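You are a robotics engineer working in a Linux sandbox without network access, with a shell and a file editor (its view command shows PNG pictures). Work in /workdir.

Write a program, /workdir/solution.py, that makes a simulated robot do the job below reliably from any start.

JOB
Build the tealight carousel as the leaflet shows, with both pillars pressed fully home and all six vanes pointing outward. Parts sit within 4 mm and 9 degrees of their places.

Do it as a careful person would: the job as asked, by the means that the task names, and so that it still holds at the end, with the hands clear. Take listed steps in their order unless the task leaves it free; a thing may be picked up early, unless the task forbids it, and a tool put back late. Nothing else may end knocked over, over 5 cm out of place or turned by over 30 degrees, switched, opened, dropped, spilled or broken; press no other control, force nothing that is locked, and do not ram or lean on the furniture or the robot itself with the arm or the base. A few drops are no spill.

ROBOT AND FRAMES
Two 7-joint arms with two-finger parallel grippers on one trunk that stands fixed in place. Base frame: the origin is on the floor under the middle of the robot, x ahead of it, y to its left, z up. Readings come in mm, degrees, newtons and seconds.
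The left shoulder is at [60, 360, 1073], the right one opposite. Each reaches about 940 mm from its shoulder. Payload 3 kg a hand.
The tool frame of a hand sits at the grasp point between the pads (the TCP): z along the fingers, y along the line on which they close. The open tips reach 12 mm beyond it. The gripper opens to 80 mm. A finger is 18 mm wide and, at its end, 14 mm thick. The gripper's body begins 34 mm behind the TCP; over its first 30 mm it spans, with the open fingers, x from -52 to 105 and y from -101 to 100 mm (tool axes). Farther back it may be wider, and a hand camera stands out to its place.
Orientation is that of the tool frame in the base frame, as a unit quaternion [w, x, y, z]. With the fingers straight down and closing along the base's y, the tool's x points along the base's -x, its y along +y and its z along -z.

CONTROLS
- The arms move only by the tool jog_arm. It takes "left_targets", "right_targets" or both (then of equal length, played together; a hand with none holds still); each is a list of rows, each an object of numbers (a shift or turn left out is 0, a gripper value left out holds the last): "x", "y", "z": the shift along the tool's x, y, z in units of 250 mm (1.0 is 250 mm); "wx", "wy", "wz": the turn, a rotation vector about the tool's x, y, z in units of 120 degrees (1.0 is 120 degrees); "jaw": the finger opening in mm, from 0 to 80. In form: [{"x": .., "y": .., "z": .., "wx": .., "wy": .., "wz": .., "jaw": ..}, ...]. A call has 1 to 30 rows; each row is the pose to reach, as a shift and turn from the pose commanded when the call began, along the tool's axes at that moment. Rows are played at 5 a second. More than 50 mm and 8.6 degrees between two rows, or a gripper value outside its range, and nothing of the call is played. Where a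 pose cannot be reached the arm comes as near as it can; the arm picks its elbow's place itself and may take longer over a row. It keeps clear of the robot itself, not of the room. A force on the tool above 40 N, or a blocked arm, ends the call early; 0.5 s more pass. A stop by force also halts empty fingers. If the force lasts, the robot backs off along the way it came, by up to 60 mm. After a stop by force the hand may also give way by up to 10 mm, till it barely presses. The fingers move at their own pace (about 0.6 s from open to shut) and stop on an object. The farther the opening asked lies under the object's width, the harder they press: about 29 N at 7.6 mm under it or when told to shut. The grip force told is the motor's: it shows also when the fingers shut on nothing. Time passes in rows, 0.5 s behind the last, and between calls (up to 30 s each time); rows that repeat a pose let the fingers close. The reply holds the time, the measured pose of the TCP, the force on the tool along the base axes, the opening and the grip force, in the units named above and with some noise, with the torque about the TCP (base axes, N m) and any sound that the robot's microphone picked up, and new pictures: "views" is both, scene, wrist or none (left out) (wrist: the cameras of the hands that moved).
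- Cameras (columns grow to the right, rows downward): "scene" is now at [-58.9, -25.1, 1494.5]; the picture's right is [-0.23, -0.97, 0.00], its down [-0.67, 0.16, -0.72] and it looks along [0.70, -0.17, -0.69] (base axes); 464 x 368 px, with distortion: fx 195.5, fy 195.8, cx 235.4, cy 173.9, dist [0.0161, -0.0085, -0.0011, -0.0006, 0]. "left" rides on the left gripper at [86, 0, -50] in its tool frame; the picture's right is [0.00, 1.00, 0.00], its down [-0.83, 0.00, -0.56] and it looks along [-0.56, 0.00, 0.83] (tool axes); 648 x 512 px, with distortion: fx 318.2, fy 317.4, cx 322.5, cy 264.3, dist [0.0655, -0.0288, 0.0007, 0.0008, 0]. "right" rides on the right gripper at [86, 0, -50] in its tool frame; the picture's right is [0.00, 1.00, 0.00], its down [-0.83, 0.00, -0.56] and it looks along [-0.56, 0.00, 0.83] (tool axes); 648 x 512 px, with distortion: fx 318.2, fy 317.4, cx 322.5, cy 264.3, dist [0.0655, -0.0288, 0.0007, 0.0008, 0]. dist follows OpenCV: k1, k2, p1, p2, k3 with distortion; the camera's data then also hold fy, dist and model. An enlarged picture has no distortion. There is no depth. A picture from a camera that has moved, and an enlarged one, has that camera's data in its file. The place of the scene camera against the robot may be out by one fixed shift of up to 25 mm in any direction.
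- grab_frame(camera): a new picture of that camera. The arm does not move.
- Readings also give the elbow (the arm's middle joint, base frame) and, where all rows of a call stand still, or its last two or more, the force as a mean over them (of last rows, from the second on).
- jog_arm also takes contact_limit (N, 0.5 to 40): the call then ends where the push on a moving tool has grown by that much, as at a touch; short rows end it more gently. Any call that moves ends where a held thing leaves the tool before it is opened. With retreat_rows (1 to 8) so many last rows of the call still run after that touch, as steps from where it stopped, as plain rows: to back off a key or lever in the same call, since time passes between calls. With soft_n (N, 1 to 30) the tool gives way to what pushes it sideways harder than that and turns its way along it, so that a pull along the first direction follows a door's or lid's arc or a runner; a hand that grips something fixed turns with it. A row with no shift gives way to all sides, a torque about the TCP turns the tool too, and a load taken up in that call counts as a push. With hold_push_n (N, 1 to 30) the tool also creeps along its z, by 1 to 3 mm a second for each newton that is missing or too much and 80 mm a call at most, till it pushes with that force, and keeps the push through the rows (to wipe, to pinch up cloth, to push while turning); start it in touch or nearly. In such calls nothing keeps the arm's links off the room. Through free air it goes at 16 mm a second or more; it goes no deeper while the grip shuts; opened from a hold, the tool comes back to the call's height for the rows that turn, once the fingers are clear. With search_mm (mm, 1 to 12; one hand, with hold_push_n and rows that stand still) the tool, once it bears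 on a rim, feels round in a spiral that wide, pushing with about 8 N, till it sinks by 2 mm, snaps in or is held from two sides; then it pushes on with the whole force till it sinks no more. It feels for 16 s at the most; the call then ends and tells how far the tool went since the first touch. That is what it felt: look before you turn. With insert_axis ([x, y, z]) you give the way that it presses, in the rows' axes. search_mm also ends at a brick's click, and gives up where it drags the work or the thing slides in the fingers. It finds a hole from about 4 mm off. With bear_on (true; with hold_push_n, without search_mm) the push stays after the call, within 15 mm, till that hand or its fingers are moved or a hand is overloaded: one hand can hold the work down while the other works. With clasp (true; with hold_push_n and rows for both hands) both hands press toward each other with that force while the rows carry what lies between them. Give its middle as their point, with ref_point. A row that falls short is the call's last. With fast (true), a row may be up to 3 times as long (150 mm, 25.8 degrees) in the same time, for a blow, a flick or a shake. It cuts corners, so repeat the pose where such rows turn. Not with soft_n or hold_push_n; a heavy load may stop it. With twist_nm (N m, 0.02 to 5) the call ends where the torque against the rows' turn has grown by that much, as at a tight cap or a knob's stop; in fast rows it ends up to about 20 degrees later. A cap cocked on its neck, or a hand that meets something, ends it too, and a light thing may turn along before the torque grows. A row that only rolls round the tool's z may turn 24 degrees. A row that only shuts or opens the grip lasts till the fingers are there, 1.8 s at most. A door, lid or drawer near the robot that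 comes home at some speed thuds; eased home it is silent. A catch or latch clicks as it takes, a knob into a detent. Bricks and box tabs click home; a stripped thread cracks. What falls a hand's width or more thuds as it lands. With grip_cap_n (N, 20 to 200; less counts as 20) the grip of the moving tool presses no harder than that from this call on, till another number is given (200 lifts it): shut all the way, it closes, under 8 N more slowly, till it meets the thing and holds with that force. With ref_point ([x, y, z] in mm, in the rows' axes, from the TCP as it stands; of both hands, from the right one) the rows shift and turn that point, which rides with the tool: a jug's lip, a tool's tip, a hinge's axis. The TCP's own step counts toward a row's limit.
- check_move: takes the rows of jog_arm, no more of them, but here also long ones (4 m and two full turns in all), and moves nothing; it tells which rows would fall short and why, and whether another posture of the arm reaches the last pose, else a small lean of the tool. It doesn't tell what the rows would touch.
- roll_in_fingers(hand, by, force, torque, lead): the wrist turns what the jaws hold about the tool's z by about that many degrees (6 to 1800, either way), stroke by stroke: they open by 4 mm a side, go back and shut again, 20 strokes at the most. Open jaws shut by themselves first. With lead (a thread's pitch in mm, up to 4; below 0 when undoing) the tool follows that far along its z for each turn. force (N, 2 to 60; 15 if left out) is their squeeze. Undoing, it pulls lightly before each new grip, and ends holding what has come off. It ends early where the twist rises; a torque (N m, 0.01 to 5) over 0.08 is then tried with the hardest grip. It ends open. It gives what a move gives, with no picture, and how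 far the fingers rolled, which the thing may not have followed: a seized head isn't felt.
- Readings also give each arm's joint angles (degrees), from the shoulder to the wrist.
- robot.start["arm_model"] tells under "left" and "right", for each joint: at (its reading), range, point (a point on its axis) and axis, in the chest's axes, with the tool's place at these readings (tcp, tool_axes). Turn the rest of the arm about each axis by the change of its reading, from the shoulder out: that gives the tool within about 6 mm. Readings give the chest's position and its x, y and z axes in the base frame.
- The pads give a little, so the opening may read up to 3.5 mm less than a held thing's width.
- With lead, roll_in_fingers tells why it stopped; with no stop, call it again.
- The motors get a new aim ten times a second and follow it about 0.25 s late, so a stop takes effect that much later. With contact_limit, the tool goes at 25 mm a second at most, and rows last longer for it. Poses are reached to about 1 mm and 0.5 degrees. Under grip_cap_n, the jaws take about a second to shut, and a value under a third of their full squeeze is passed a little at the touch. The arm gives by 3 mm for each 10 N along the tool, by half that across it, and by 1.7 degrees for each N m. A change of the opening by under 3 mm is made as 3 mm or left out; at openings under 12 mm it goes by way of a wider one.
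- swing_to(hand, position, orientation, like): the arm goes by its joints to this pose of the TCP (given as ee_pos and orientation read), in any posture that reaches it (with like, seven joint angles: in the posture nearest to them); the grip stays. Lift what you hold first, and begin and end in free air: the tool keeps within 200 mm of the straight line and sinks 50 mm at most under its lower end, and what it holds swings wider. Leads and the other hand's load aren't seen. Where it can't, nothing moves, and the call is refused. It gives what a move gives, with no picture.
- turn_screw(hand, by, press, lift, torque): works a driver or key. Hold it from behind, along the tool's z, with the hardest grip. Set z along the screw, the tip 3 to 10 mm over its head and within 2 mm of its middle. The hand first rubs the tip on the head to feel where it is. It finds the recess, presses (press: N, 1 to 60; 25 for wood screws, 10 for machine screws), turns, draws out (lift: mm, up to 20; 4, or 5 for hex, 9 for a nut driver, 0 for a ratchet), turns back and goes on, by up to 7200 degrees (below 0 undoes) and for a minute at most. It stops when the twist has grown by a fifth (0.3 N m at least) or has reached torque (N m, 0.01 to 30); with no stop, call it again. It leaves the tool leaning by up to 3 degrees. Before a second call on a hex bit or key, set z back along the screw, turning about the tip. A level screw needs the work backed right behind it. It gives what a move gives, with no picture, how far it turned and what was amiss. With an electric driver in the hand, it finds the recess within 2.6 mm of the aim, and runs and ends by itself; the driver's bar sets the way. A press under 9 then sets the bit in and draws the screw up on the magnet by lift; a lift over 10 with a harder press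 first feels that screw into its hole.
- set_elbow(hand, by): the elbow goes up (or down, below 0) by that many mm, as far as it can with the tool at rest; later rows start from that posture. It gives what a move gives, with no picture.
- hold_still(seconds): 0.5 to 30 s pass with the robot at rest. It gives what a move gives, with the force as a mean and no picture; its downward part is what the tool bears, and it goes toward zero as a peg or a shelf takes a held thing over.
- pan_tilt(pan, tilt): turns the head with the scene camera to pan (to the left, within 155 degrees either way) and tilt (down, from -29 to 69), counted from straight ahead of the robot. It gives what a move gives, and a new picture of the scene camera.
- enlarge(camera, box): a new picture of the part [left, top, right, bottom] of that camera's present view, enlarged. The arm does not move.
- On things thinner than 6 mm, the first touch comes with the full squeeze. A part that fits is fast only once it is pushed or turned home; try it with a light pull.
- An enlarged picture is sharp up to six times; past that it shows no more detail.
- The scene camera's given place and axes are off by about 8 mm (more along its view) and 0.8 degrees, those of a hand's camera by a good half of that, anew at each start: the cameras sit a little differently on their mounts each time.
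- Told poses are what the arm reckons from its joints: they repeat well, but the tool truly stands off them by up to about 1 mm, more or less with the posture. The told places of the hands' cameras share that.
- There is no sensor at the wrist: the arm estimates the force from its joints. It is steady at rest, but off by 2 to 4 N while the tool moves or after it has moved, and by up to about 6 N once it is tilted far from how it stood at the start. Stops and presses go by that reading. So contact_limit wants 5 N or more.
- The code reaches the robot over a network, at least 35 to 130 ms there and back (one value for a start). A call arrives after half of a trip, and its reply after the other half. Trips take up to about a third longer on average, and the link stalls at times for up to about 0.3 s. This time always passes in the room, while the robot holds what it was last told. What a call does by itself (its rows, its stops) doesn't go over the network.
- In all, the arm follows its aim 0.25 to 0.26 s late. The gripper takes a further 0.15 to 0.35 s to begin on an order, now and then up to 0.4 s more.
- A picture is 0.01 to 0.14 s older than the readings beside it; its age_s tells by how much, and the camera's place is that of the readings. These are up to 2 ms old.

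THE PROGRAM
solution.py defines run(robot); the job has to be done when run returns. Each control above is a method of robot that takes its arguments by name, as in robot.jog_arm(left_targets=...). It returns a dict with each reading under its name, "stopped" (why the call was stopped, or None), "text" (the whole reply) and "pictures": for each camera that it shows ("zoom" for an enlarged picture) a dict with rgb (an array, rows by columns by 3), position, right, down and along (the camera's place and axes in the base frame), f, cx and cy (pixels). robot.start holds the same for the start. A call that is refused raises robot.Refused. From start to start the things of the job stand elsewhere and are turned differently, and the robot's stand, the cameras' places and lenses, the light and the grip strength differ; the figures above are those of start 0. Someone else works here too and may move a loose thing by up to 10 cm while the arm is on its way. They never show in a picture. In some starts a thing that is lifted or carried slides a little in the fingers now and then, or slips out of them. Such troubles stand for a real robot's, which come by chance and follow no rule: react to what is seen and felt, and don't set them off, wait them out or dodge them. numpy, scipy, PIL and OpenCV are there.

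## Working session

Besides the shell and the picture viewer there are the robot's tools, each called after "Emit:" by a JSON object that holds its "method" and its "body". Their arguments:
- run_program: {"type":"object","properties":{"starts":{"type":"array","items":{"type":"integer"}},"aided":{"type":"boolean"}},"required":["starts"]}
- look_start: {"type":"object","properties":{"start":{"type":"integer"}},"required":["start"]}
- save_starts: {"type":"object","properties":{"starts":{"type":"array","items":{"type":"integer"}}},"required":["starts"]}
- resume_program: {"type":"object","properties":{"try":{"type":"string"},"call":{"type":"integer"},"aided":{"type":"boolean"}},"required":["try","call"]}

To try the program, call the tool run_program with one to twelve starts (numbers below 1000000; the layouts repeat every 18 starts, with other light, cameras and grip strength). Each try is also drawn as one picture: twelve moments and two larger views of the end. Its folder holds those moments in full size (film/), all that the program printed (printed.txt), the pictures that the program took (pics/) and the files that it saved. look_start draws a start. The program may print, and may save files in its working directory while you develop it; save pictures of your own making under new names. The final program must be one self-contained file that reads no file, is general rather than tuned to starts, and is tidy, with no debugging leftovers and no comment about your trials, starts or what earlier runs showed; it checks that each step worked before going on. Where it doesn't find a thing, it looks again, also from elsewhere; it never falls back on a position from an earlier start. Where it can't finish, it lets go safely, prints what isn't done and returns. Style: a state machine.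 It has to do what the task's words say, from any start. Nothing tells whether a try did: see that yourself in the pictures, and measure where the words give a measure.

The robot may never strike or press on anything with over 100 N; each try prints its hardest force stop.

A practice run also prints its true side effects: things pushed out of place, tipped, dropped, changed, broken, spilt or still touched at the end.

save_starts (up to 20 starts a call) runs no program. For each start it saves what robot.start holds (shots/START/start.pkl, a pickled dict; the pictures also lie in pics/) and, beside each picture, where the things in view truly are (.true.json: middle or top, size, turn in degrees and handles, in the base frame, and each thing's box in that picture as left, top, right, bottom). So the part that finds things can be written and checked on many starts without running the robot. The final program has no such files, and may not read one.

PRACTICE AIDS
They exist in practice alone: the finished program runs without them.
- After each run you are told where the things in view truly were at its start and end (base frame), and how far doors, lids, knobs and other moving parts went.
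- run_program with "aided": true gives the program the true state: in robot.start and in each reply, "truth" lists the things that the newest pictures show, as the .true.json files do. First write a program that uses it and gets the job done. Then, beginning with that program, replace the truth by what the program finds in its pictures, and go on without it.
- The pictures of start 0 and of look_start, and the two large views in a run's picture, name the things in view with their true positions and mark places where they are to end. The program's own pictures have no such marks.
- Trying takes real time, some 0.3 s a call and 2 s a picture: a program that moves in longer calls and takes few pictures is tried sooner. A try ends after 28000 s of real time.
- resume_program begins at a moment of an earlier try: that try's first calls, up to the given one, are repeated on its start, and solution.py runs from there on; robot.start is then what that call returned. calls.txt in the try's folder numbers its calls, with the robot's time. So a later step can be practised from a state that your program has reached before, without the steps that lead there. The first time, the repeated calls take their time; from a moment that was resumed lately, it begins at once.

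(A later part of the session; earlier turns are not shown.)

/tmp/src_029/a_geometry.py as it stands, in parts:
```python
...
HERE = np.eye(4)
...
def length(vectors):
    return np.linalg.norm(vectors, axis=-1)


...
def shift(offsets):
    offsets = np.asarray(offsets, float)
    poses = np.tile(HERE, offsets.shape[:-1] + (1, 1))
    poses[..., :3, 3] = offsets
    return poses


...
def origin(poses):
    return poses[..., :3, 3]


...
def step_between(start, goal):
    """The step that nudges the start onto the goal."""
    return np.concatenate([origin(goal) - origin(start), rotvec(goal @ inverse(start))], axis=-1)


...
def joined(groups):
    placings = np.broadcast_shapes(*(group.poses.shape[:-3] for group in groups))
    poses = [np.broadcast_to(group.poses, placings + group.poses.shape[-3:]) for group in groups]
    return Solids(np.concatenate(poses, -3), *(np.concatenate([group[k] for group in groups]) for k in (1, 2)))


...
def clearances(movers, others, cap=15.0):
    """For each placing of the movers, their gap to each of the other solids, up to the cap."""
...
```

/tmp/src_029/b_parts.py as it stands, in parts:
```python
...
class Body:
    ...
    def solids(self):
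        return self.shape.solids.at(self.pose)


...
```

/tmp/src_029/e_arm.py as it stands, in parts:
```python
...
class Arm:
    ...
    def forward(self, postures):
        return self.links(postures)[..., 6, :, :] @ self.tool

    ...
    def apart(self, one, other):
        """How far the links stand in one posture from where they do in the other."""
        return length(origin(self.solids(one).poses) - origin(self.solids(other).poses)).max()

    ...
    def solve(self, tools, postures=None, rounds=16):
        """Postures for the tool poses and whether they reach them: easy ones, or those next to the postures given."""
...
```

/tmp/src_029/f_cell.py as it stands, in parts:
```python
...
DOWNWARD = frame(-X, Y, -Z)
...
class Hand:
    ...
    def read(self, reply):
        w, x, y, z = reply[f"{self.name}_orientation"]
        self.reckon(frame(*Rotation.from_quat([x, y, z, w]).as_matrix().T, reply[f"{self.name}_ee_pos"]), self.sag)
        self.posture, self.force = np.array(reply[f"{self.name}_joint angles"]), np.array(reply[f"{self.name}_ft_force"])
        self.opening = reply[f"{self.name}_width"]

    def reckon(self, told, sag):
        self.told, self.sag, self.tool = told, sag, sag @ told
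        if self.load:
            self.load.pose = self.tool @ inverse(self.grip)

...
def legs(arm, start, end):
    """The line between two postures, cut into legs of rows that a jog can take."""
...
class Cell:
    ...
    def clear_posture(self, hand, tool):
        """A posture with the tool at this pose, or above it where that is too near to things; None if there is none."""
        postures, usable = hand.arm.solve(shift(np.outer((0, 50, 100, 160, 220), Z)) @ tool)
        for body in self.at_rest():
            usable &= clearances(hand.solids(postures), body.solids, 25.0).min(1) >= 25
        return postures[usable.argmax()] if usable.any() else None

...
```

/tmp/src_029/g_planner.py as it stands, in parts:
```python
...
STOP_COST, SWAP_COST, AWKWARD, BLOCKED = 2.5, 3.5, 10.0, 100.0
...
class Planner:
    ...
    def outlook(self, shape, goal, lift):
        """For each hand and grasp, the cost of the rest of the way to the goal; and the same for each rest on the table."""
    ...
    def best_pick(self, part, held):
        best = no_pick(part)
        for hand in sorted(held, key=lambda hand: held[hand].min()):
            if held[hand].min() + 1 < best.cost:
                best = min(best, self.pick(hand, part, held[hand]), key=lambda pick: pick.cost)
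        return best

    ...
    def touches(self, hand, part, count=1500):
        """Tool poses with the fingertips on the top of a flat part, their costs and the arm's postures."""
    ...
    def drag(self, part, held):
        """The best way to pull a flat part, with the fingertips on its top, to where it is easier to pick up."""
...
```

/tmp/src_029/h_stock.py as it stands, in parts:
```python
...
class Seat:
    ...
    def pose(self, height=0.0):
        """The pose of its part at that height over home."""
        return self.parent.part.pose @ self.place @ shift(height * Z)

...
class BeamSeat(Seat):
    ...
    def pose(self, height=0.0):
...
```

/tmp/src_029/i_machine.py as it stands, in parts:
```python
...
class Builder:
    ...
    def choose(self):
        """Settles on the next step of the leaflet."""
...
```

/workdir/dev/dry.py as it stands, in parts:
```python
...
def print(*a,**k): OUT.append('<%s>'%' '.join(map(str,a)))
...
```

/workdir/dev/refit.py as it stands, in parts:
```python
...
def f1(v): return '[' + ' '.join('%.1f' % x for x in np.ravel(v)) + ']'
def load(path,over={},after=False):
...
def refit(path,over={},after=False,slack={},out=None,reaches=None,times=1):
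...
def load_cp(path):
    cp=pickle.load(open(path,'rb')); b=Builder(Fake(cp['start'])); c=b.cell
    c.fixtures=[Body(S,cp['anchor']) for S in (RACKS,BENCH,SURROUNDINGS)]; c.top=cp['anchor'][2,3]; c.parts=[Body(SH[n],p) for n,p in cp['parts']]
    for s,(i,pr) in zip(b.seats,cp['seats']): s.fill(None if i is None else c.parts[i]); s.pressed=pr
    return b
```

View /workdir/dev/mont.png

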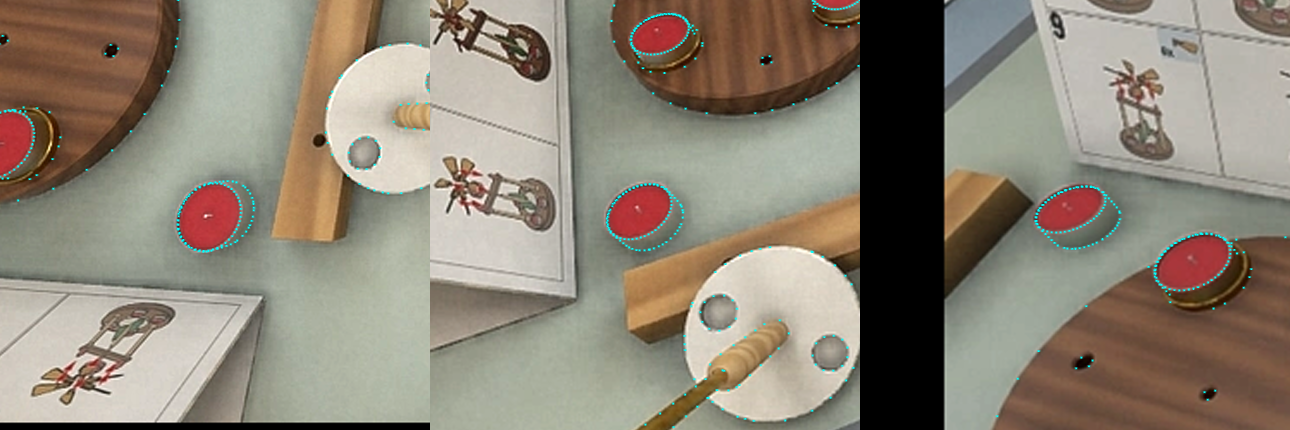

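```bash
cd /workdir && cat src/e_arm.py; cat > dev/t70.py <<'E'
exec(open('/workdir/dev/refit.py').read())
import time
b=load_cp(sys.argv[1]); c=b.cell; P=b.planner
for h,q in zip(c.hands,[(610,440),(610,-440)]):
    h.posture=c.clear_posture(h,shift((540,q[1],1060))@DOWNWARD); h.reckon(h.arm.forward(h.posture),HERE)
b.choose(); held=b.outlook[0]
part=max((p for p in c.parts if p.shape is b.seat.shape and not p.seat),key=lambda p:p.pose[0,3]); print(f1(origin(part.pose)))
for _ in range(2):
  k=P.best_pick(part,held); print('pick %.1f'%k.cost,k.hand and (k.hand.name,f1(origin(part.pose@k.approach)),f1(k.skew),f1(origin(k.grip))))
  for h in c.hands:
    tools,costs,q=P.touches(h,part)
    print(h.name,len(tools),np.isfinite(costs).sum(),(costs<BLOCKED).sum())
    if np.isfinite(costs).any():
        i=costs.argmin(); t=tools[i]; print('  %.1f'%costs[i],f1(origin(t)),'z',f1(10*t[:3,2]),f1(q[i]))
  d=P.drag(part,held); print('drag',d.cost,d.pull)
E
W=300 dev/par.sh dev/t70.py runs/029_start19/cp189.pkl runs/029_start19/cp031.pkl; python3 dev/lg.py 029_start19 30 42 | cut -c1-200
```

```text
# ---------------------------------------------------------------------------------------------------------------------
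# Kinematics
# ---------------------------------------------------------------------------------------------------------------------

JOINT_MARGIN, LEAST_BEND = 6.0, 36.0


def tube(start, end, radius):
    pose = shift(start) @ inverse(levelled(end - start))
    return lathe([(radius, 0), (radius, length(end - start))], corners=12, pose=pose)


class Arm:
    """One arm. A posture is an array of its seven joint angles."""

    def __init__(self, model, chest):
        self.axes, self.points = unit(np.array(model["axis"]) @ chest[:3, :3].T), carry(chest, model["point"])
        self.zero, self.tool = np.array(model["at"]), chest @ frame(*model["tool_axes"], model["tcp"])
        low, high = np.array(model["range"]).T
        self.low, self.high = low + JOINT_MARGIN, high - JOINT_MARGIN
        self.low[3] = LEAST_BEND
        self.twists = np.zeros((7, 4, 4))
        self.twists[:, :3, :3] = np.cross(np.eye(3), self.axes[:, None])
        self.twists[:, :3, 3] = np.cross(self.points, self.axes)
        shoulder, _, upper, elbow, wrist = self.points[:5]
        inward, bend = self.axes[5] * -np.sign(shoulder[1]), self.axes[3]
        back = self.axes[4] * np.sign(self.axes[4] @ (elbow - wrist))
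        self.shapes = {
            2: Shape("upper arm", [tube(shoulder, upper, 75), tube(elbow - 115 * bend, elbow + 115 * bend, 65)]),
            4: Shape("forearm", [tube(wrist + 400 * back, wrist + 170 * back, 66),
                                 tube(wrist + 75 * inward + 240 * back, wrist + 75 * inward, 52),
                                 tube(wrist - 58 * inward, wrist + 135 * inward, 58)]),
            5: Shape("wrist", [tube(wrist, self.points[6] - 107 * self.tool[:3, 2], 58)])}
        self.easy = np.array([0, 20, 0, 90, 0, 70, (low[6] + high[6]) / 2])
        self.spread = np.array([120, 120, 50, 120, 110, 110, 220.0])
        samples = self.easy + RANDOM.uniform(-1, 1, (60000, 7)) * (70, 60, 50, 75, 150, 105, 160)
        samples = samples[(samples > self.low).all(1) & (samples < self.high).all(1)]
        tools = self.forward(samples)
        useful = (tools[:, 0, 3] > 350) & (np.abs(tools[:, 2, 3] - 930) < 280) & (tools[:, 2, 2] < 0.7)
        self.samples = samples[useful]
        self.index = cKDTree(self.features(tools[useful], self.strain(self.samples)))

    @staticmethod
    def features(tools, strain):
        return np.column_stack([origin(tools) / 250, tools[:, :3, 0], tools[:, :3, 2], 0.5 * np.sqrt(strain)])

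    def strain(self, postures):
        """How awkward each posture is: about 0.3 for an easy one, and 1 more next to a joint's limit."""
        room = np.minimum(postures - self.low, self.high - postures)
        return (np.square((postures - self.easy) / self.spread) + np.exp(-room / 8)).sum(-1)

    def links(self, postures):
        """How each link has moved from where the model tells it."""
        a = np.radians(postures - self.zero)[..., None, None]
        moves = HERE + np.sin(a) * self.twists + (1 - np.cos(a)) * (self.twists @ self.twists)
        for i in range(1, 7):
            moves[..., i, :, :] = moves[..., i - 1, :, :] @ moves[..., i, :, :]
        return moves

    def forward(self, postures):
        return self.links(postures)[..., 6, :, :] @ self.tool

    def joints(self, moves):
        return (moves[..., :3, :3] @ self.points[..., None])[..., 0] + origin(moves)

    def solids(self, postures):
        moves = self.links(postures)
        return joined([shape.solids.at(moves[..., link, :, :]) for link, shape in self.shapes.items()])

    def apart(self, one, other):
        """How far the links stand in one posture from where they do in the other."""
        return length(origin(self.solids(one).poses) - origin(self.solids(other).poses)).max()

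    def bodies(self, posture):
        moves = self.links(posture)
        return [Body(shape, moves[link]) for link, shape in self.shapes.items()]

    def may_reach(self, tools):
        """False for tool poses that are surely too far away."""
        local = np.einsum("ki,kij->kj", self.points[0] - origin(tools), tools[:, :3, :3])
        return np.hypot(length(local[:, :2]) - 88, local[:, 2] + 210) < 719

    def solve(self, tools, postures=None, rounds=16):
        """Postures for the tool poses and whether they reach them: easy ones, or those next to the postures given."""
        ease = postures is None
        if ease:
            postures = self.samples[self.index.query(self.features(tools, np.zeros(len(tools))), eps=0.3)[1]]
        weights = np.array([1, 1, 1, 5, 5, 5.0])
        for i in range(rounds):
            moves = self.links(postures)
            now = moves[:, 6] @ self.tool
            error = step_between(now, tools) * weights
            axes = (moves[..., :3, :3] @ self.axes[..., None])[..., 0]
            levers = np.radians(np.cross(axes, origin(now)[:, None] - self.joints(moves)))
            slopes = np.concatenate([levers, axes], axis=-1) * weights
            relief = np.zeros_like(postures)
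            if ease and i < rounds - 4:
                push = np.exp((postures - self.high) / 8) - np.exp((self.low - postures) / 8)
                relief = np.clip(-1500 * (postures - self.easy) / self.spread ** 2 - 40 * push, -12, 12)
            wanted = error * (150 / np.maximum(length(error), 150))[:, None] - (relief[:, None] @ slopes)[:, 0]
            damped = slopes.swapaxes(1, 2) @ slopes + 0.1 * np.eye(6)
            step = relief + (slopes @ np.linalg.solve(damped, wanted[..., None]))[..., 0]
            postures = np.clip(postures + step * (25 / np.maximum(np.abs(step).max(1), 25))[:, None], self.low, self.high)
        return postures, length(step_between(self.forward(postures), tools) * weights) < 1.0
[911.3 -86.3 739.7]
pick inf None
left 0 0 0
right 465 17 0
  111.9 [905.6 -88.4 768.9] z [5.9 4.8 -6.5] [15.6 85.7 8.2 36.8 44.3 16.7 94.0]
drag inf None
pick inf None
left 0 0 0
right 491 30 0
  108.0 [898.6 -83.3 766.8] z [6.1 5.2 -6.0] [16.2 83.7 8.8 40.0 60.3 14.6 102.2]
drag inf None
[894.5 -99.2 740.1]
pick 5.7 ('right', '[891.5 -103.8 761.9]', '[11.2 0.0 0.0]', '[-3.4 -4.7 21.8]')
left 0 0 0
right 1199 521 220
  2.4 [891.2 -111.4 768.2] z [5.5 1.7 -8.2] [11.9 76.4 7.7 52.5 -14.9 17.0 -181.8]
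drag 7.995108102847265 [-38.7 -20.6   0. ]
pick 6.0 ('right', '[891.4 -104.0 761.8]', '[10.9 0.0 0.0]', '[-3.5 -4.9 21.7]')
left 0 0 0
right 1183 475 222
  2.4 [888.8 -101.0 770.4] z [4.4 4.1 -8.0] [14.0 77.3 5.6 47.9 28.7 25.0 84.0]
drag 8.4222784503836 [-54.3  -4.8   0. ]
== 029_start19
31 parts 20 seated 1 top 739.6 [794.9 -25.3 739.6]
31 APPROACH right tealight cost 6.4 at [891.3 -104.2 762.7] tilt 35 w 38.0 skew [-11.5 0 0] part tilt 2
35 LEG right 10 apart 29 [16.3 54.6 -4.4 66.7 32.7 43.3 38.1] [12.0 65.5 5.1 63.2 35.6 26.2 101.7] off [7.2 0.6 -12.0 -1.7 14.8 4.4 -5.4] [0.2 -0.5 -0.7 -0.1 0.3 0.1]
38 m001 teal 0.96 [0 -0.6 0.6 -1.0 -1.9 -0.2] drift 
While in state 'grasp': the right fingers stand at 0 mm, not on the tealight.
40 RECOVER 
42 SURVEY 
```

```bash
cd /workdir && python3 - <<'E'
import cv2,numpy as np
a=[cv2.imread(f)[:, :648] for f in ('runs/029_start24/m028.jpg','runs/029_start24/m029.jpg','runs/027_start6/m034.jpg')]
cv2.imwrite('dev/mont.png',np.hstack([cv2.resize(a[0][40:400,140:500],(430,430))]+[cv2.resize(x[0:280,180:460],(430,430)) for x in a[1:]]))
E
grep -A12 "^ *20[2-9]" runs/029_start24/log.txt | grep -v LEG | sed -n 1,14p | cut -c1-200; sed -n 210,220p runs/029_start24/calls.txt | cut -c1-200
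```

```text
202  302s    m027 base 0.83 [-0.2 0.1 0.0 -0.0 -0.0 -0.1] | turn 0.96 [-0.2 -0.8 0.0 -0.4 -0.3 -0.1] misfit [0.1 0.0 0.3] drift [0.5 -0.2 -0.0]
202  302s APPROACH left tree cost 16.0 at [904.3 100.9 782.2] tilt 42 w 21.0 skew [39.0 -0.0 -0.0] part tilt 0
212  322s    m028 tree 0.87 [-0.7 -0.1 0.3 -1.1 0.3 0.1] drift 
217  330s    m029 tree 0.46 [0.4 0.3 0.4 -9.1 2.0 -0.0] drift 
218  333s    STOP jog_arm stopped in row 12 (left hand): contact
218  333s    slide left off [0.8 0.2 0.9 0.1 -0.0 0.1] F [0.0 1.7 -0.1] [1.7 0.6 1.7]
While in state 'grasp': the tree didn't lie in the fingers as it should.
220  337s RECOVER 
220  337s SURVEY 
257  389s    confirm: gone [('tree', '[923.9 109.1 744.2]')] moved []
257  389s    search tree colour 0.47 edges 0.87 doubt 0.12 [894.2 128.7 757.4] tilt 102
210 320.6 s jog_arm
211 321.7 s hold_still
212 321.8 s enlarge
213 324.9 s jog_arm
214 326.7 s jog_arm
215 328.7 s jog_arm
216 329.7 s hold_still
217 329.8 s enlarge
218 333.1 s jog_arm
219 334.8 s jog_arm
220 337.0 s jog_arm
```

View /workdir/dev/mont.png

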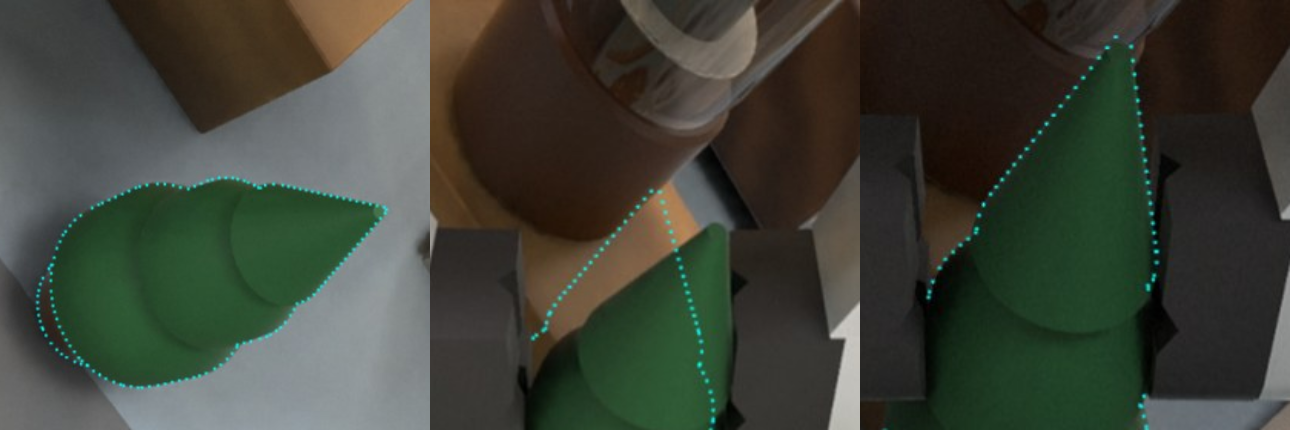

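```bash
cd /workdir && cat src/h_stock.py
```

```text
# ---------------------------------------------------------------------------------------------------------------------
# The leaflet: which part goes where, in its order
# ---------------------------------------------------------------------------------------------------------------------

HOVER, NEAR = 25.0, 4.0
RING_DEPTH, PIN_DEPTH, TRUNK_DEPTH, SPINDLE_DEPTH = 4.5, 20.7, 6.0, 15.7
PIN_HEIGHT = PILLAR.corners[:, 2].max() - PILLAR_HEIGHT
KIT = {BASE: 1, PILLAR: 2, TURNTABLE: 1, HUB: 1, TEALIGHT: 4, FINIAL: 2, VANE: 6, BEAM: 1, TREE: 2}


class Seat:
    """The place of a part on the part in the parent seat. The depth is how far the two slide into each other."""

    def __init__(self, shape, parent=None, place=HERE, depth=0.0):
        self.shape, self.parent, self.place, self.depth = shape, parent, place, depth
        self.guides, self.gates, self.children = [parent], [depth], []
        self.part, self.pressed = None, False
        if parent:
            parent.children.append(self)

    @property
    def done(self):
        return self.part is not None and (self.pressed or self.shape is not PILLAR)

    def fill(self, part):
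        if self.part:
            self.part.seat = None
        self.part, self.pressed = part, self.pressed and part is self.part
        if part:
            part.seat = self

    def pose(self, height=0.0):
        """The pose of its part at that height over home."""
        return self.parent.part.pose @ self.place @ shift(height * Z)

    def sights(self):
        """The points that have to be in view while the part goes in."""
        rim = circle(22, 6, corners=8) if self.shape is TEALIGHT else circle(8, 4, corners=4)
        heights = (2, HOVER, HOVER + 5, HOVER + 10) if self.shape is FINIAL else (2, HOVER)
        return carry(self.pose(self.depth), [*np.outer(heights, Z), *rim])

    def misfit(self, pose):
        """How far aside, how high and how askew a part at this pose is."""
        spins = GRASPS[self.shape].spins
        steps = step_between(self.pose() @ spins, pose)
        step = steps[length(steps[:, 3:]).argmin()]
        return length(step[:2]), step[2], length(step[3:5] if spins is ALL_ROUND else step[3:])

    def holds(self, part):
        """Whether the part sits in it. One that has been seen to do so from close by gets the benefit of the doubt."""
        aside, height, askew = np.divide(self.misfit(part.pose), 1.8 if part is self.part else 1)
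        return aside < 2.5 and askew < 7 and -4 < height < (self.depth if self.shape is PILLAR else 2.5)

    @property
    def drop(self):
        """How high over home its part may be let go."""
        return {PILLAR: self.depth / 2, TEALIGHT: self.depth - 1.5}.get(self.shape, min(self.gates[-1] / 3, 4.5))


class BeamSeat(Seat):
    """The beam first passes the spindle's tip, wherever that leans, and then the pins of the pillars."""

    def __init__(self, base, turntable, pillars):
        place = shift((BASE_TOP + PILLAR_HEIGHT) * Z)
        super().__init__(BEAM, base, place, SPINDLE_TOP - PIN_DEPTH - PILLAR_HEIGHT)
        self.guides, self.gates = [turntable, *pillars], [self.depth, PIN_HEIGHT]

    def pose(self, height=0.0):
        turntable, *pillars = (seat.part for seat in self.guides)
        pins = np.array([carry(pillar.pose, (PILLAR_HEIGHT + PIN_HEIGHT) * Z)[0] for pillar in pillars])
        along = unit((pins[1] - pins[0]) * (1, 1, 0))
        pose = frame(along, np.cross(Z, along), Z, pins.mean(0) + (height - PIN_HEIGHT) * Z)
        if height > self.depth - 15:
            pose[:2, 3] = carry(turntable.pose, SPINDLE_TOP * Z)[0, :2]
        return pose

    def sights(self):
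        pins = carry(self.pose(), [(x, 0, z) for x in (-PILLAR_X, 0, PILLAR_X) for z in (4, PIN_HEIGHT + 2)])
        return np.vstack([pins, super().sights()])


class HubSeat(Seat):
    """The hub rides on the spindle's tip, but how it is turned counts against the base."""

    def pose(self, height=0.0):
        pose = super().pose(height)
        return pose @ about(Z, heading(inverse(pose) @ self.parent.parent.part.pose))


def leaflet():
    base = Seat(BASE)
    tealights = [Seat(TEALIGHT, base, shift((*ring, BASE_TOP + RING_HEIGHT - RING_DEPTH)), RING_DEPTH) for ring in RINGS]
    turntable = Seat(TURNTABLE, base, shift((BASE_TOP - PIN_DEPTH) * Z) @ about(Z, 90.0), PIN_DEPTH)
    trees = [Seat(TREE, turntable, shift((x, 0, DISC_TOP - TRUNK_DEPTH)), TRUNK_DEPTH) for x in (-TREE_X, TREE_X)]
    pillars = [Seat(PILLAR, base, shift((x, 0, BASE_TOP)), -PILLAR.corners[:, 2].min()) for x in (-PILLAR_X, PILLAR_X)]
    beam = BeamSeat(base, turntable, pillars)
    finials = [Seat(FINIAL, pillar, shift((PILLAR_HEIGHT + BEAM_TOP) * Z), PIN_HEIGHT - BEAM_TOP) for pillar in pillars]
    hub = HubSeat(HUB, turntable, shift((SPINDLE_TOP - SPINDLE_DEPTH) * Z), SPINDLE_DEPTH)
    vanes = [Seat(VANE, hub, place, -VANE.corners[:, 2].min()) for place in VANE_SEATS]
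    return [base, *tealights, turntable, *trees, *pillars, beam, *finials, hub, *vanes]


# ---------------------------------------------------------------------------------------------------------------------
# Taking stock: where everything is
# ---------------------------------------------------------------------------------------------------------------------

USUAL_TOP = 740.0
IN_REACH = np.array([(530, -660), (980, 200.0)])
SURE, SEEN = 0.8, 0.53

# How far a thing may be from where it is thought to be.
RESTING, LET_GO = (3, 3, 0.8, 2, 2, 6), (1.5, 1.5, 1.5, 4, 4, 4)
IN_FINGERS, ASKEW_IN_FINGERS = (1.5, 0.4, 1.5, 0.7, 6, 0.7), (2, 1, 2, 5, 6, 3)
BUILT_IN = {BASE: (1.5, 1.5, 0.4, 0.1, 0.1, 1), TURNTABLE: (1, 1, 0.5, 1, 1, 5), PILLAR: (1, 1, 0.5, 0.4, 0.4, 0.01),
            HUB: (1.5, 1.5, 0.8, 2, 2, 5)}

# Hand, place of the tool, its turn and its lean: first counted from the robot, then from the racks.
FIRST_LOOKS = [("left", (640, 180, 1050), 0, 0), ("right", (630, -160, 1050), 0, 0),
               ("right", (630, -380, 1050), 0, 0), ("left", (640, 0, 1050), 0, 0)]
CLOSER_LOOKS = [("left", (5, 155, 310), 180, 15), ("left", (-35, 125, 310), -90, 0), ("right", (-15, -435, 300), 0, 0),
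                ("right", (-35, -355, 310), -88, 0), ("right", (-25, -205, 310), 88, 0)]


class Stock:
    """Keeps the cell's knowledge of the bench in step with the pictures."""

    def __init__(self, cell, seats):
        self.cell, self.seats, self.surveys = cell, seats, 0

    def survey(self):
        """Looks over the whole bench, from other places each time, and accounts for all parts."""
        cell = self.cell
        views = self.overlook(FIRST_LOOKS, np.zeros(3))
        calibrated = bool(cell.fixtures)
        if not calibrated:
            for hand in cell.hands:
                self.learn_camera(hand, [view for view in views if view.hand == hand.name])
            self.find_bench(views)
        views += self.overlook(CLOSER_LOOKS, origin(cell.fixtures[0].pose))
        self.surveys += 1
        if calibrated:
            self.reconcile(views)
        self.confirm(views)
        self.assign(views)
        for shape in KIT:
            while self.is_missing(shape) and any(self.find(shape, views) for _ in range(3)):
                if not calibrated and shape in (BASE, PILLAR, HUB):
                    self.calibrate(views)
        if not calibrated:
            self.calibrate(views)
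        self.assign(views)

    def overlook(self, looks, anchor):
        cell, views = self.cell, []
        for name, place, yaw, lean in looks:
            hand = getattr(cell, name)
            jitter = RANDOM.uniform(-1, 1, 6) * (30, 30, 0, 0, 0, 25) * min(self.surveys, 1)
            tool = nudged(shift(anchor + place) @ about(Y, -lean) @ about(Z, yaw) @ DOWNWARD, jitter)
            posture = cell.clear_posture(hand, tool)
            if posture is not None and cell.try_travel(hand, posture):
                view = cell.look(hand)
                view.blockers += [Body(holder.load.shape, holder.load.pose) for holder in cell.hands if holder.load]
                view.pads = Body(OPEN_PADS, hand.tool)
                views.append(view)
        return views

    @staticmethod
    def learn_camera(hand, views):
        """Finds the camera's colour cast from the mat, and roughly its true place from the hand's own pads."""
        spots = np.column_stack([RANDOM.uniform((570, -500), (900, 50), (3000, 2)), np.full(3000, USUAL_TOP)])
        pixels = [view.project(spots)[0] for view in views]
        tones = chroma(np.concatenate([sample(view.rgb, at[None])[0, view.shows(at)] for view, at in zip(views, pixels)]))
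        hand.cast = np.median(tones[tones.sum(1) < np.percentile(tones.sum(1), 20) + 0.12], axis=0)
        for view in views:
            view.cast = hand.cast
        offsets = np.array(list(itertools.product((-6, 0, 6), repeat=3)))
        hand.mount_error = hand.mount_error @ camera_error([view.pads for view in views], views, [], offsets)

    def register(self, hand, *parts):
        """Finds the hand's sag by a look at the parts, or else at what has been built."""
        parts = parts or [seat.part for seat in self.seats if seat.part and seat.shape not in (TREE, VANE)]
        view = self.cell.look(hand, np.vstack([around(part.centre, part.shape.radius + 8) for part in parts]))
        offsets = np.array(list(itertools.product((-6, 0, 6), (-6, 0, 6), (0,))))
        error = camera_error(parts, [view], self.cell.scene(), offsets)
        hand.reckon(hand.told, hand.camera @ error @ inverse(hand.camera) @ hand.sag)

    def find_bench(self, views):
        found = search(RACKS, views, [], IN_REACH, shift(USUAL_TOP * Z))
        if found.score < SURE - 0.2:
            self.surveys += 1
            raise Mishap("the racks are not in sight")
        self.cell.fixtures = [Body(shape, found.pose) for shape in (RACKS, BENCH, SURROUNDINGS)]
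        self.calibrate(views)

    def calibrate(self, views):
        """Fits the cameras' places on the hands together with all that has been found."""
        cell, racks = self.cell, self.cell.fixtures[0]
        evidence = [Evidence(view, RACKS, cell.parts) for view in views]
        racks.pose = max((on_edges(RACKS, racks.pose @ shift(x * X), views, evidence, cell.parts, (3, 3, 2, 0.1, 0.1, 1))
                          for x in (-8, 0, 8)), key=lambda find: find.score).pose
        loose = {body: (5, 5, 4, 0.1, 0.1, 3) if body.shape in (RACKS, BASE) else (4, 4, 3, 2, 2, 5)
                 for body in [racks] + cell.parts} | {view.pads: FIXED for view in views}
        errors = fit(loose, views, cell.scene(), (6.0, 3.0, 2.0, 1.2), mounts=True)[1]
        for hand in cell.hands:
            hand.mount_error = hand.mount_error @ errors[hand.name]
        for view in views:
            view.pose = view.pose @ errors[view.hand]
        cell.top = np.percentile([carry(body.pose, body.shape.corners)[:, 2].min() for body in [racks] + cell.parts], 35)
        for body in cell.fixtures:
            body.pose = shift((*origin(racks.pose)[:2], cell.top))

    def reconcile(self, views):
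        """Shifts the views till they agree on where the things are, for the arms sag differently in each posture."""
        bodies = [Body(body.shape, body.pose) for body in self.cell.at_rest()]
        loose = {body: (3, 3, 2, 1, 1, 3) for body in bodies if body.shape.pieces}
        fit(loose, views, bodies, (4.0, 2.0, 1.0), {view.hand: 1.5 for view in views})
        for view in views:
            view.pose = view.fitted

    def find(self, shape, views):
        """Adds the likeliest further part of this shape, if the views leave little doubt of it."""
        cell = self.cell
        area = origin(cell.fixtures[0].pose)[:2] + np.array([(-260, -620), (185, 200)])
        found = search(shape, views, cell.at_rest(), area, cell.fixtures[0].pose)
        if found.score > SURE:
            cell.parts.append(Body(shape, found.pose))
        return found.score > SURE

    def confirm(self, views):
        """Fits the parts where they were last seen, and forgets those that are no longer there."""
        cell = self.cell
        built = [seat.part for seat in self.seats if seat.part]
        for part in built + [part for part in cell.parts if part not in built and part.grip is None]:
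            if part.shape is BASE and not self.is_there(part, views):
                part.move_to(search(BASE, views, cell.at_rest(*built), IN_REACH, cell.fixtures[0].pose).pose)
            if part.seat and part.shape in (BASE, TURNTABLE, HUB):
                self.align(part, views)
            if not self.is_there(part, views):
                cell.parts.remove(part)

    def is_there(self, part, views):
        """Whether the views show the part's outline. If so, it is fitted to that."""
        before = part.pose
        seen = fit({part: BUILT_IN.get(part.shape, RESTING) if part.seat else RESTING}, views, self.cell.at_rest(),
                   (4.0, 2.0, 1.0))[0][part] > SEEN
        if not seen:
            part.move_to(before)
        return seen

    def align(self, part, views):
        """Finds how a round part is turned: by what is built on it, or else by its holes."""
        riders = [rider for rider in part.riders if rider.shape in (TEALIGHT, TREE, VANE)]
        if riders:
            evidence = [Evidence(view, riders[0].shape, self.cell.at_rest(*riders)) for view in views]
            yaws = np.arange(-180, 180.0)
            poses = part.pose @ about(Z, yaws)
            scores = np.mean([rating(rider.shape, poses @ inverse(part.pose) @ rider.pose, evidence, 4.0)
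                              for rider in riders], 0)
            part.move_to(poses[(scores - 0.03 * (yaws != 0) - np.abs(yaws) / 1800).argmax()])
        else:
            part.move_to(spun(part.shape, part.pose, views))

    def assign(self, views):
        """Tells from the parts' poses which seats are filled, and looks in the open ones for parts that are missing."""
        cell = self.cell
        for seat in self.seats:
            parts = [part for part in cell.at_rest() if part.shape is seat.shape]
            if seat.parent:
                ready = all(guide.part for guide in seat.guides)
                parts = [part for part in parts if ready and seat.holds(part)]
                if ready and not parts and self.is_missing(seat.shape):
                    part = Body(seat.shape, seat.pose())
                    parts = [part] if self.is_there(part, views) and seat.holds(part) else []
                    cell.parts += parts
            seat.fill(parts[0] if parts else None)

    def is_missing(self, shape):
        return sum(part.shape is shape for part in self.cell.parts) < KIT[shape]

    def measure(self, loose, hands, points, reach=3.0):
        """Fits the loose parts to close-ups of the points, as the first of the hands reckons. Returns their support."""
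        cell = self.cell
        views = [cell.look(hand, points) for hand in hands]
        drift = {hand.name: 1.2 for hand in hands[1:]} | {hands[0].name: 0.05}
        if len(hands) > 1:
            self.mend_sag(hands, loose, views, drift)
        for part in loose:
            catch_up(part, loose[part], views, cell.scene(), drift)
        support = fit(loose, views, cell.scene(), np.geomspace(reach, 0.6, 3), drift)[0]
        for hand in cell.hands:
            if hand.load in loose:
                hand.take(hand.load)
        return support

    def mend_sag(self, hands, loose, views, drift):
        """Shifts the first hand, step by step, for as long as that makes the cameras agree better."""
        cell, hand, sag = self.cell, hands[0], hands[0].sag
        poses, axes = {part: part.pose for part in cell.parts}, hand.camera[:3, :3]

        def try_out(steps):
            for part, pose in poses.items():
                part.pose = pose
            hand.reckon(hand.told, shift(2.5 * axes @ steps) @ sag)
            for view, seer in zip(views, hands):
                view.pose, view.blockers = seer.camera, cell.blockers(seer)

        @functools.cache
        def agreement(steps):
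            try_out(steps)
            support = list(fit(loose, views, cell.scene(), drift=drift)[0].values())
            return np.mean(support) - 0.015 * length(np.array(steps)) - 0.1 * (min(support) < SEEN and any(steps))

        best = (0, 0, 0)
        for _ in range(3 * int(agreement(best) < 0.88)):
            best = max(map(tuple, best + np.vstack([np.zeros(3), np.eye(3), -np.eye(3)])), key=agreement)
        try_out(best)

    def keep_in_place(self, bearer, pose, loose):
        """Takes what the bearer seems to have moved from its pose for the sag of the hands, lest the reckoning creep."""
        back = pose @ inverse(bearer.pose) if bearer.shape is BASE else shift(origin(pose) - origin(bearer.pose))
        for part in loose:
            part.move_to(back @ part.pose, loose)
        for hand in self.cell.hands:
            hand.reckon(hand.told, back @ hand.sag)
```

```bash
cd /workdir && cat src/f_cell.py
```

```text
# ---------------------------------------------------------------------------------------------------------------------
# The robot at its bench: readings, moves and pictures
# ---------------------------------------------------------------------------------------------------------------------

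CAMERA_PLACE = np.array([86.0, 0, -50])
DOWNWARD = frame(-X, Y, -Z)
TRAVEL_GAP = 14.0


class Mishap(Exception):
    """A step didn't work out. The state machine takes stock and tries anew."""


class NoWay(Mishap):
    """A move couldn't be made, but nothing has been touched."""


def camera_turn(picture):
    return frame(picture["right"], picture["down"], picture["along"])


class Hand:
    """A gripper with its arm and its camera. The sag is how the tool stands off its told pose in the present posture."""

    def __init__(self, name, start):
        self.name = name
        self.arm = Arm(start["arm_model"][name], frame(*start["chest axes"], start["chest position"]))
        self.side = np.sign(self.arm.points[0, 1])
        self.lens = {key: value for key, value in start["pictures"][name].items() if key != "rgb"}
        self.frame_size = np.array(start["pictures"][name]["rgb"].shape[1::-1])
        self.mount = inverse(self.arm.tool) @ camera_turn(self.lens)
        self.mount[:3, 3] = CAMERA_PLACE
        self.mount_error, self.sag, self.cast = HERE, HERE, np.zeros(2)
        self.load, self.grip_width = None, 0.0
        self.read(start)

    def read(self, reply):
        w, x, y, z = reply[f"{self.name}_orientation"]
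        self.reckon(frame(*Rotation.from_quat([x, y, z, w]).as_matrix().T, reply[f"{self.name}_ee_pos"]), self.sag)
        self.posture, self.force = np.array(reply[f"{self.name}_joint angles"]), np.array(reply[f"{self.name}_ft_force"])
        self.opening = reply[f"{self.name}_width"]

    def reckon(self, told, sag):
        self.told, self.sag, self.tool = told, sag, sag @ told
        if self.load:
            self.load.pose = self.tool @ inverse(self.grip)

    def take(self, load):
        """Notes that the hand holds the load where that now is."""
        self.load, self.grip_width, load.grip = load, self.opening, inverse(load.pose) @ self.tool

    def drop(self):
        self.load.grip = self.load = None

    @property
    def grip(self):
        return self.load.grip

    @property
    def camera(self):
        return self.tool @ self.mount @ self.mount_error

    def bodies(self, camera=True):
        return [Body(hand_shape(round(self.opening), camera), self.tool)] + self.arm.bodies(self.posture)

    def solids(self, postures, openings=None):
        """The arm, the hand and, unless openings are given, the present load, in each posture."""
        tools = self.arm.forward(postures)
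        groups = [hand_solids(tools, self.opening if openings is None else openings), self.arm.solids(postures)]
        if self.load and openings is None:
            groups.append(self.load.shape.solids.at(tools @ inverse(self.grip)))
        return joined(groups)

    def window(self, points):
        """The box of the camera's picture that holds the points."""
        local = carry(inverse(self.camera), points)
        plane = np.clip(local[:, :2] / np.maximum(local[:, 2:], 10), -1.1, 1.1)
        plane *= 1 + np.polyval([self.lens["dist"][1], self.lens["dist"][0], 0], np.square(plane).sum(1))[:, None]
        pixels = np.clip(plane * self.lens["f"] + (self.lens["cx"], self.lens["cy"]), 0, self.frame_size)
        size = self.frame_size * np.clip(((np.ptp(pixels, axis=0) + 16) / self.frame_size).max(), 1 / 6, 1)
        low = np.clip((pixels.min(0) + pixels.max(0) - size) / 2, 0, self.frame_size - size)
        return np.concatenate([low, low + size]).astype(int).tolist()


def effort(a, b):
    return length((a - b) * (2, 2, 1.5, 1.5, 0.8, 0.8, 0.5))


def legs(arm, start, end):
    """The line between two postures, cut into legs of rows that a jog can take."""
    tools = arm.forward(np.linspace(start, end, 41))
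    steps = step_between(tools[:-1], tools[1:])
    count = int(40 * max(length(steps[:, :3]).max() / 42, length(steps[:, 3:]).max() / 7.5, effort(start, end) / 1000)) + 1
    rows = np.linspace(start, end, count + 1)[1:]
    return np.array_split(rows, count // 14 + 1) if effort(start, end) > 0.3 else []


def way_stations(arm, ends, count):
    """Postures that may lie on a way between the two ends: above or beside either, or high up between them."""
    near, between = np.repeat(ends, count, 0), ends[0] + RANDOM.uniform(0, 1, (count, 1)) * (ends[1] - ends[0])
    rises = np.tile(np.linspace(40, 280, count), 2)[:, None]
    above = (shift(rises * RANDOM.uniform((-0.4, -0.2, 1), (0, 0.2, 1), (2 * count, 3))
                   - np.outer(RANDOM.choice([0, 0, 70], 2 * count), X)) @ arm.forward(near)
             @ shift(np.outer(RANDOM.choice([0, 0, 60], 2 * count), -Z)))
    beside = nudged(arm.forward(near), RANDOM.uniform(-1, 1, (2 * count, 6)) * (80, 110, 40, 12, 12, 12)
                    + (-50, 0, 40, 0, 0, 0))
    high = arm.forward(between)
    high[:, :3, 3] = origin(high) * Y + RANDOM.uniform((480, -150, 950), (700, 150, 1200), (count, 3))
    postures, reached = arm.solve(np.concatenate([above, beside, high]), np.concatenate([near, near, between]))
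    return postures[reached]


class Cell:
    """The robot, and what it knows of the things around it."""

    def __init__(self, robot):
        self.robot = robot
        self.left, self.right = self.hands = Hand("left", robot.start), Hand("right", robot.start)
        self.fixtures, self.parts, self.top, self.settled = [], [], None, False

    def other(self, hand):
        return self.left if hand is self.right else self.right

    def scene(self, *but):
        return [body for body in self.fixtures + self.parts if body not in but]

    def at_rest(self, *but):
        """What stands or lies on the bench."""
        return self.scene(self.left.load, self.right.load, *but)

    def stands_in_hole(self, part):
        bearers = [body.solids for body in self.at_rest(part) if body.shape in (RACKS, BASE, HUB)]
        return clearances(part.shape.solids.at(part.pose[None]), joined(bearers)).min() < -3

    def may_be_brushed(self, body):
        """Whether it is a loose, flat part that lies well on the table."""
        return (body.seat is None and body.shape in (TEALIGHT, BEAM, HUB, VANE)
                and carry(body.pose, body.shape.corners)[:, 0].min() > self.fixtures[0].pose[0, 3] + FRONT + 10)

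    def lying_on(self, part):
        """The loose parts that would come up with this one."""
        lifted = part.shape.solids.at(shift(np.outer((0, 5, 10, 16, 24), Z)) @ part.pose)
        gaps = {body: clearances(lifted, body.solids).min(1) for body in self.at_rest(part, *self.fixtures)}
        return [body for body, gap in gaps.items() if not body.seat and gap[1:].min() < min(gap[0], -1.5)]

    def gap(self, hand):
        """How far the hand and its load are from the things at rest and from the other hand."""
        movers = joined([body.solids for body in hand.bodies()[:1] + [hand.load] if body]).at(HERE[None])
        other = self.other(hand)
        return clearances(movers, joined([body.solids for body in self.at_rest()] + [other.solids(other.posture)])).min()

    def call(self, control, **arguments):
        try:
            reply = getattr(self.robot, control)(**arguments)
        except self.robot.Refused as refusal:
            raise NoWay(f"{control} was refused: {refusal}") from None
        self.settled = control == "hold_still"
        for hand in self.hands:
            hand.read(reply)
        for hand in self.hands:
            slipped_out = f"({hand.name} hand): the held thing left" in (reply["stopped"] or "")
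            if hand.load and (slipped_out or hand.opening < 0.6 < hand.grip_width - 0.4):
                self.parts.remove(hand.load)
                hand.drop()
                raise Mishap(f"the {hand.name} hand has lost its load")
        return reply

    def settle(self):
        if not self.settled:
            self.call("hold_still", seconds=0.5)

    def set_jaws(self, hand, opening):
        for _ in range(2):
            self.call("jog_arm", **{f"{hand.name}_targets": [{"jaw": float(opening)}] * 4})
            if hand.opening > opening - 1.5 and (opening == 0 or hand.opening < opening + 3.5):
                break

    def slide(self, hand, goal, stride=20.0, **guards):
        """Moves the tool straight to the goal, by the stride in each row. Returns why it stopped short, if it did."""
        step = step_between(hand.tool, goal)
        count = min(int(max(length(step[:3]) / stride, length(step[3:]) / 7)) + 1, 29)
        return self.jog(hand, nudged(hand.tool, np.outer([*range(1, count + 1), count], step / count)), **guards)

    def jog(self, hand, tools, **guards):
        rows = step_between(HERE, inverse(hand.tool) @ tools) / np.repeat([250, 120], 3)
        rows = [dict(zip(("x", "y", "z", "wx", "wy", "wz"), row)) for row in rows.tolist()]
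        return self.call("jog_arm", **{f"{hand.name}_targets": rows}, **guards)["stopped"]

    def press_down(self, hand, force, pull, rows):
        """Bears down with the force for so many rows, while the tool is shifted sideways by the pull."""
        tools = shift(np.outer(np.linspace(0, 1, rows), pull)) @ hand.tool
        return self.jog(hand, tools, hold_push_n=force, insert_axis=(-Z @ hand.tool[:3, :3]).tolist())

    def slide_freely(self, hand, goal, stride=20.0, **guards):
        stopped = self.slide(hand, goal, stride, **guards)
        if length(step_between(hand.tool, goal)) > (2.5 if stopped else 6):
            raise Mishap(f"the {hand.name} hand was held up: {stopped}")

    def clear_posture(self, hand, tool):
        """A posture with the tool at this pose, or above it where that is too near to things; None if there is none."""
        postures, usable = hand.arm.solve(shift(np.outer((0, 50, 100, 160, 220), Z)) @ tool)
        for body in self.at_rest():
            usable &= clearances(hand.solids(postures), body.solids, 25.0).min(1) >= 25
        return postures[usable.argmax()] if usable.any() else None

    def park(self, hand):
        posture = self.clear_posture(hand, shift((610 if hand.load else 540, hand.side * 440, 1060)) @ DOWNWARD)
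        if posture is not None:
            self.follow(hand, self.way(hand, posture))

    def travel(self, hand, posture, *further):
        """Brings the arm into the posture. The other one, if empty, makes room for that and for the further postures."""
        other = self.other(hand)
        gap = clearances(hand.solids(np.array([posture, *further])), other.solids(other.posture), 30.0).min()
        if gap < 25 and not other.load:
            self.park(other)
        elif gap < 0:
            raise NoWay(f"the {other.name} hand is in the way")
        try:
            way = self.way(hand, posture)
        except NoWay:
            if other.load:
                raise
            self.park(other)
            way = self.way(hand, posture)
        self.follow(hand, way)

    def try_travel(self, hand, posture):
        try:
            self.travel(hand, posture)
        except NoWay:
            return False
        return True

    def follow(self, hand, way):
        """Jogs the tool along the legs of the way. A swing may take any detour, so it only mends the arm's posture."""
        for leg in way:
            hand.reckon(hand.told, HERE)
            tools = hand.arm.forward(leg)
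            stopped = self.jog(hand, tools)
            if not stopped and hand.arm.apart(hand.posture, leg[-1]) > 25:
                stopped = self.swing(hand, leg[-1])
            if stopped or length(step_between(tools[-1], hand.tool)) > 8:
                raise (Mishap if stopped else NoWay)(f"the {hand.name} arm was held up: {stopped or 'out of reach'}")

    def swing(self, hand, posture):
        tool = hand.arm.forward(posture)
        orientation = np.roll(Rotation.from_matrix(tool[:3, :3]).as_quat(), 1)
        with contextlib.suppress(NoWay):
            return self.call("swing_to", hand=hand.name, position=origin(tool).tolist(), orientation=orientation.tolist(),
                             like=posture.tolist())["stopped"]

    def way(self, hand, goal):
        """The legs of a short way to the goal that keeps the travel gap, or what gap its ends have."""
        arm, other = hand.arm, self.other(hand)
        others = joined([body.solids for body in self.at_rest()] + [other.solids(other.posture)])
        ends = np.array([arm.solve(hand.told[None], hand.posture[None])[0][0], goal])
        needed = clearances(hand.solids(ends), others, TRAVEL_GAP).min(0) - 1.5
        front = min(self.fixtures[0].pose[0, 3] + FRONT + 30 if hand.load else 0,
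                    origin(arm.forward(ends))[:, 0].min() - 5)

        def clear(postures):
            over_bench = origin(arm.forward(postures))[:, 0] > front
            return over_bench & (clearances(hand.solids(postures), others, TRAVEL_GAP) >= needed).all(1)

        def passable(a, b):
            return clear(np.linspace(a, b, int(effort(a, b) / 2.5) + 3)).all()

        if passable(*ends):
            return legs(arm, *ends)
        for count in (6, 10, 16, 24):
            stops = way_stations(arm, ends, count)
            stops = np.concatenate([ends, stops[clear(stops)]])
            i, j = np.triu_indices(len(stops), 1)
            for share in (0.5, 0.2, 0.8):
                hopeful = clear(stops[i] + share * (stops[j] - stops[i]))
                i, j = i[hopeful], j[hopeful]
            costs = np.zeros((len(stops), len(stops)))
            costs[i, j] = costs[j, i] = effort(stops[i], stops[j]) + 12
            for _ in range(60):
                onward = csgraph.dijkstra(costs, indices=1, return_predecessors=True)[1]
                path = [0]
                while onward[path[-1]] >= 0:
                    path.append(onward[path[-1]])
                blocked = [(i, j) for i, j in itertools.pairwise(path) if not passable(stops[i], stops[j])]
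                if not blocked:
                    break
                for i, j in blocked:
                    costs[i, j] = costs[j, i] = 0
            if len(path) > 1 and not blocked:
                return [leg for i, j in itertools.pairwise(path) for leg in legs(arm, stops[i], stops[j])]
        raise NoWay(f"no free way for the {hand.name} arm")

    def look(self, hand, points=None):
        """A picture from the hand's camera, enlarged to these points if any are given."""
        self.settle()
        box_ = [0, 0, *hand.frame_size.tolist()] if points is None else hand.window(points)
        picture = self.robot.enlarge(camera=hand.name, box=box_)["pictures"]["zoom"]
        # The picture's axes tell the tool's orientation more finely than the readings do.
        hand.reckon(frame(*hand.mount[:3, :3] @ camera_turn(picture)[:3, :3].T, origin(hand.told)), hand.sag)
        return View(picture, hand.camera, hand.name, hand.cast, self.blockers(hand))

    def blockers(self, hand):
        """What of the robot may stand in the sight of the hand's camera."""
        return hand.bodies(False)[:1] + self.other(hand).bodies()
```

```bash
cd /workdir && cat > dev/t71.py <<'E'
exec(open('/workdir/dev/refit.py').read())
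def recs(f):
    with open(f,'rb') as h:
        while 1:
            try: yield pickle.load(h)
            except EOFError: return
b=load_cp('runs/029_start31/cp632.pkl'); c=b.cell
R=[r for r in recs('runs/029_start31/legs.pkl') if 633<=r['call']<=639]
for r in R:
    h=getattr(c,r['hand'])
    for nm in 'a','like','b':
        g=clearances(h.arm.solids(r[nm][None]),c.fixtures[2].solids,60.)[0]
        print(r['call'],nm,f1(r[nm]),'wall %.1f shelf %.1f'%tuple(g[:2]),'parts %.1f'%clearances(h.arm.solids(r[nm][None]),joined([p.solids for p in c.parts]),60.).min())
# prediction
b=load_cp('runs/029_start31/cp632.pkl'); c=b.cell
L=[]
for run in ('029_start31','029_start30','029_start28','029_start35'):
    b=load_cp(sorted(glob.glob(f'runs/{run}/cp*'))[0]); c=b.cell; prev={}
    for r in recs(f'runs/{run}/legs.pkl'):
        h=getattr(c,r['hand']); a=r['a']
        p=prev.get(r['hand']); st=p if p is not None and length(step_between(h.arm.forward(p),h.arm.forward(a)))<4 and h.arm.apart(p,a)<26 else a
        prev[r['hand']]=r['like']
        tools=h.arm.forward(np.linspace(st,r['like'],r['rows']+1)[1:]); q=a[None]
        for t in tools: q=h.arm.solve(t[None],q,4)[0]
        L.append((r['d'],h.arm.apart(q[0],r['b'])))
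L=np.array(L); print(len(L),'planned',np.percentile(L[:,0],[50,75,90,99,100]),'least norm',np.percentile(L[:,1],[50,75,90,99,100]))
E
python3 dev/t71.py; grep -h "leant\|blocked" runs/02[569]*/log.txt | grep -c leant;  grep -l "leant" runs/02[569]*/log.txt
```

```text
635 a [7.9 49.1 4.9 51.5 -3.5 79.8 -26.7] wall 60.0 shelf 60.0 parts 60.0
635 like [8.4 45.7 5.1 51.4 -3.4 83.1 -26.0] wall 60.0 shelf 60.0 parts 60.0
635 b [8.4 45.6 5.1 51.8 -3.4 82.9 -26.0] wall 60.0 shelf 60.0 parts 60.0
636 a [8.4 45.6 5.1 51.8 -3.4 82.9 -26.0] wall 60.0 shelf 60.0 parts 60.0
636 like [-3.7 55.1 3.0 63.2 -10.6 42.5 -98.3] wall 60.0 shelf 60.0 parts 60.0
636 b [-7.8 55.3 9.5 63.1 -17.4 43.5 -95.7] wall 60.0 shelf 60.0 parts 60.0
637 a [-7.8 55.3 9.5 63.1 -17.4 43.5 -95.7] wall 60.0 shelf 60.0 parts 60.0
637 like [-14.6 63.5 1.0 73.8 -17.1 5.9 -163.4] wall 60.0 shelf 24.2 parts 56.0
637 b [-22.1 64.6 9.8 71.5 -41.3 9.1 -147.0] wall 35.7 shelf -9.8 parts 42.9
638 a [18.5 50.4 9.6 80.2 119.8 51.2 7.6] wall 60.0 shelf 60.0 parts 60.0
638 like [17.7 29.9 5.6 94.2 56.1 56.8 13.2] wall 60.0 shelf 60.0 parts 60.0
638 b [27.0 29.9 -5.7 93.8 61.5 59.9 11.5] wall 60.0 shelf 60.0 parts 60.0
639 a [27.0 29.9 -5.7 93.8 61.5 59.9 11.5] wall 60.0 shelf 60.0 parts 60.0
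639 like [17.0 11.6 2.2 106.7 -0.5 61.8 18.2] wall 60.0 shelf 60.0 parts 60.0
639 b [36.2 12.4 -18.5 106.3 4.4 61.9 14.6] wall 60.0 shelf 60.0 parts 60.0
894 planned [ 11.1  20.4  32.5  54.8 102.2] least norm [ 1.9  2.6  3.4  5.7 12.7]
5
runs/029_start31/log.txt
```

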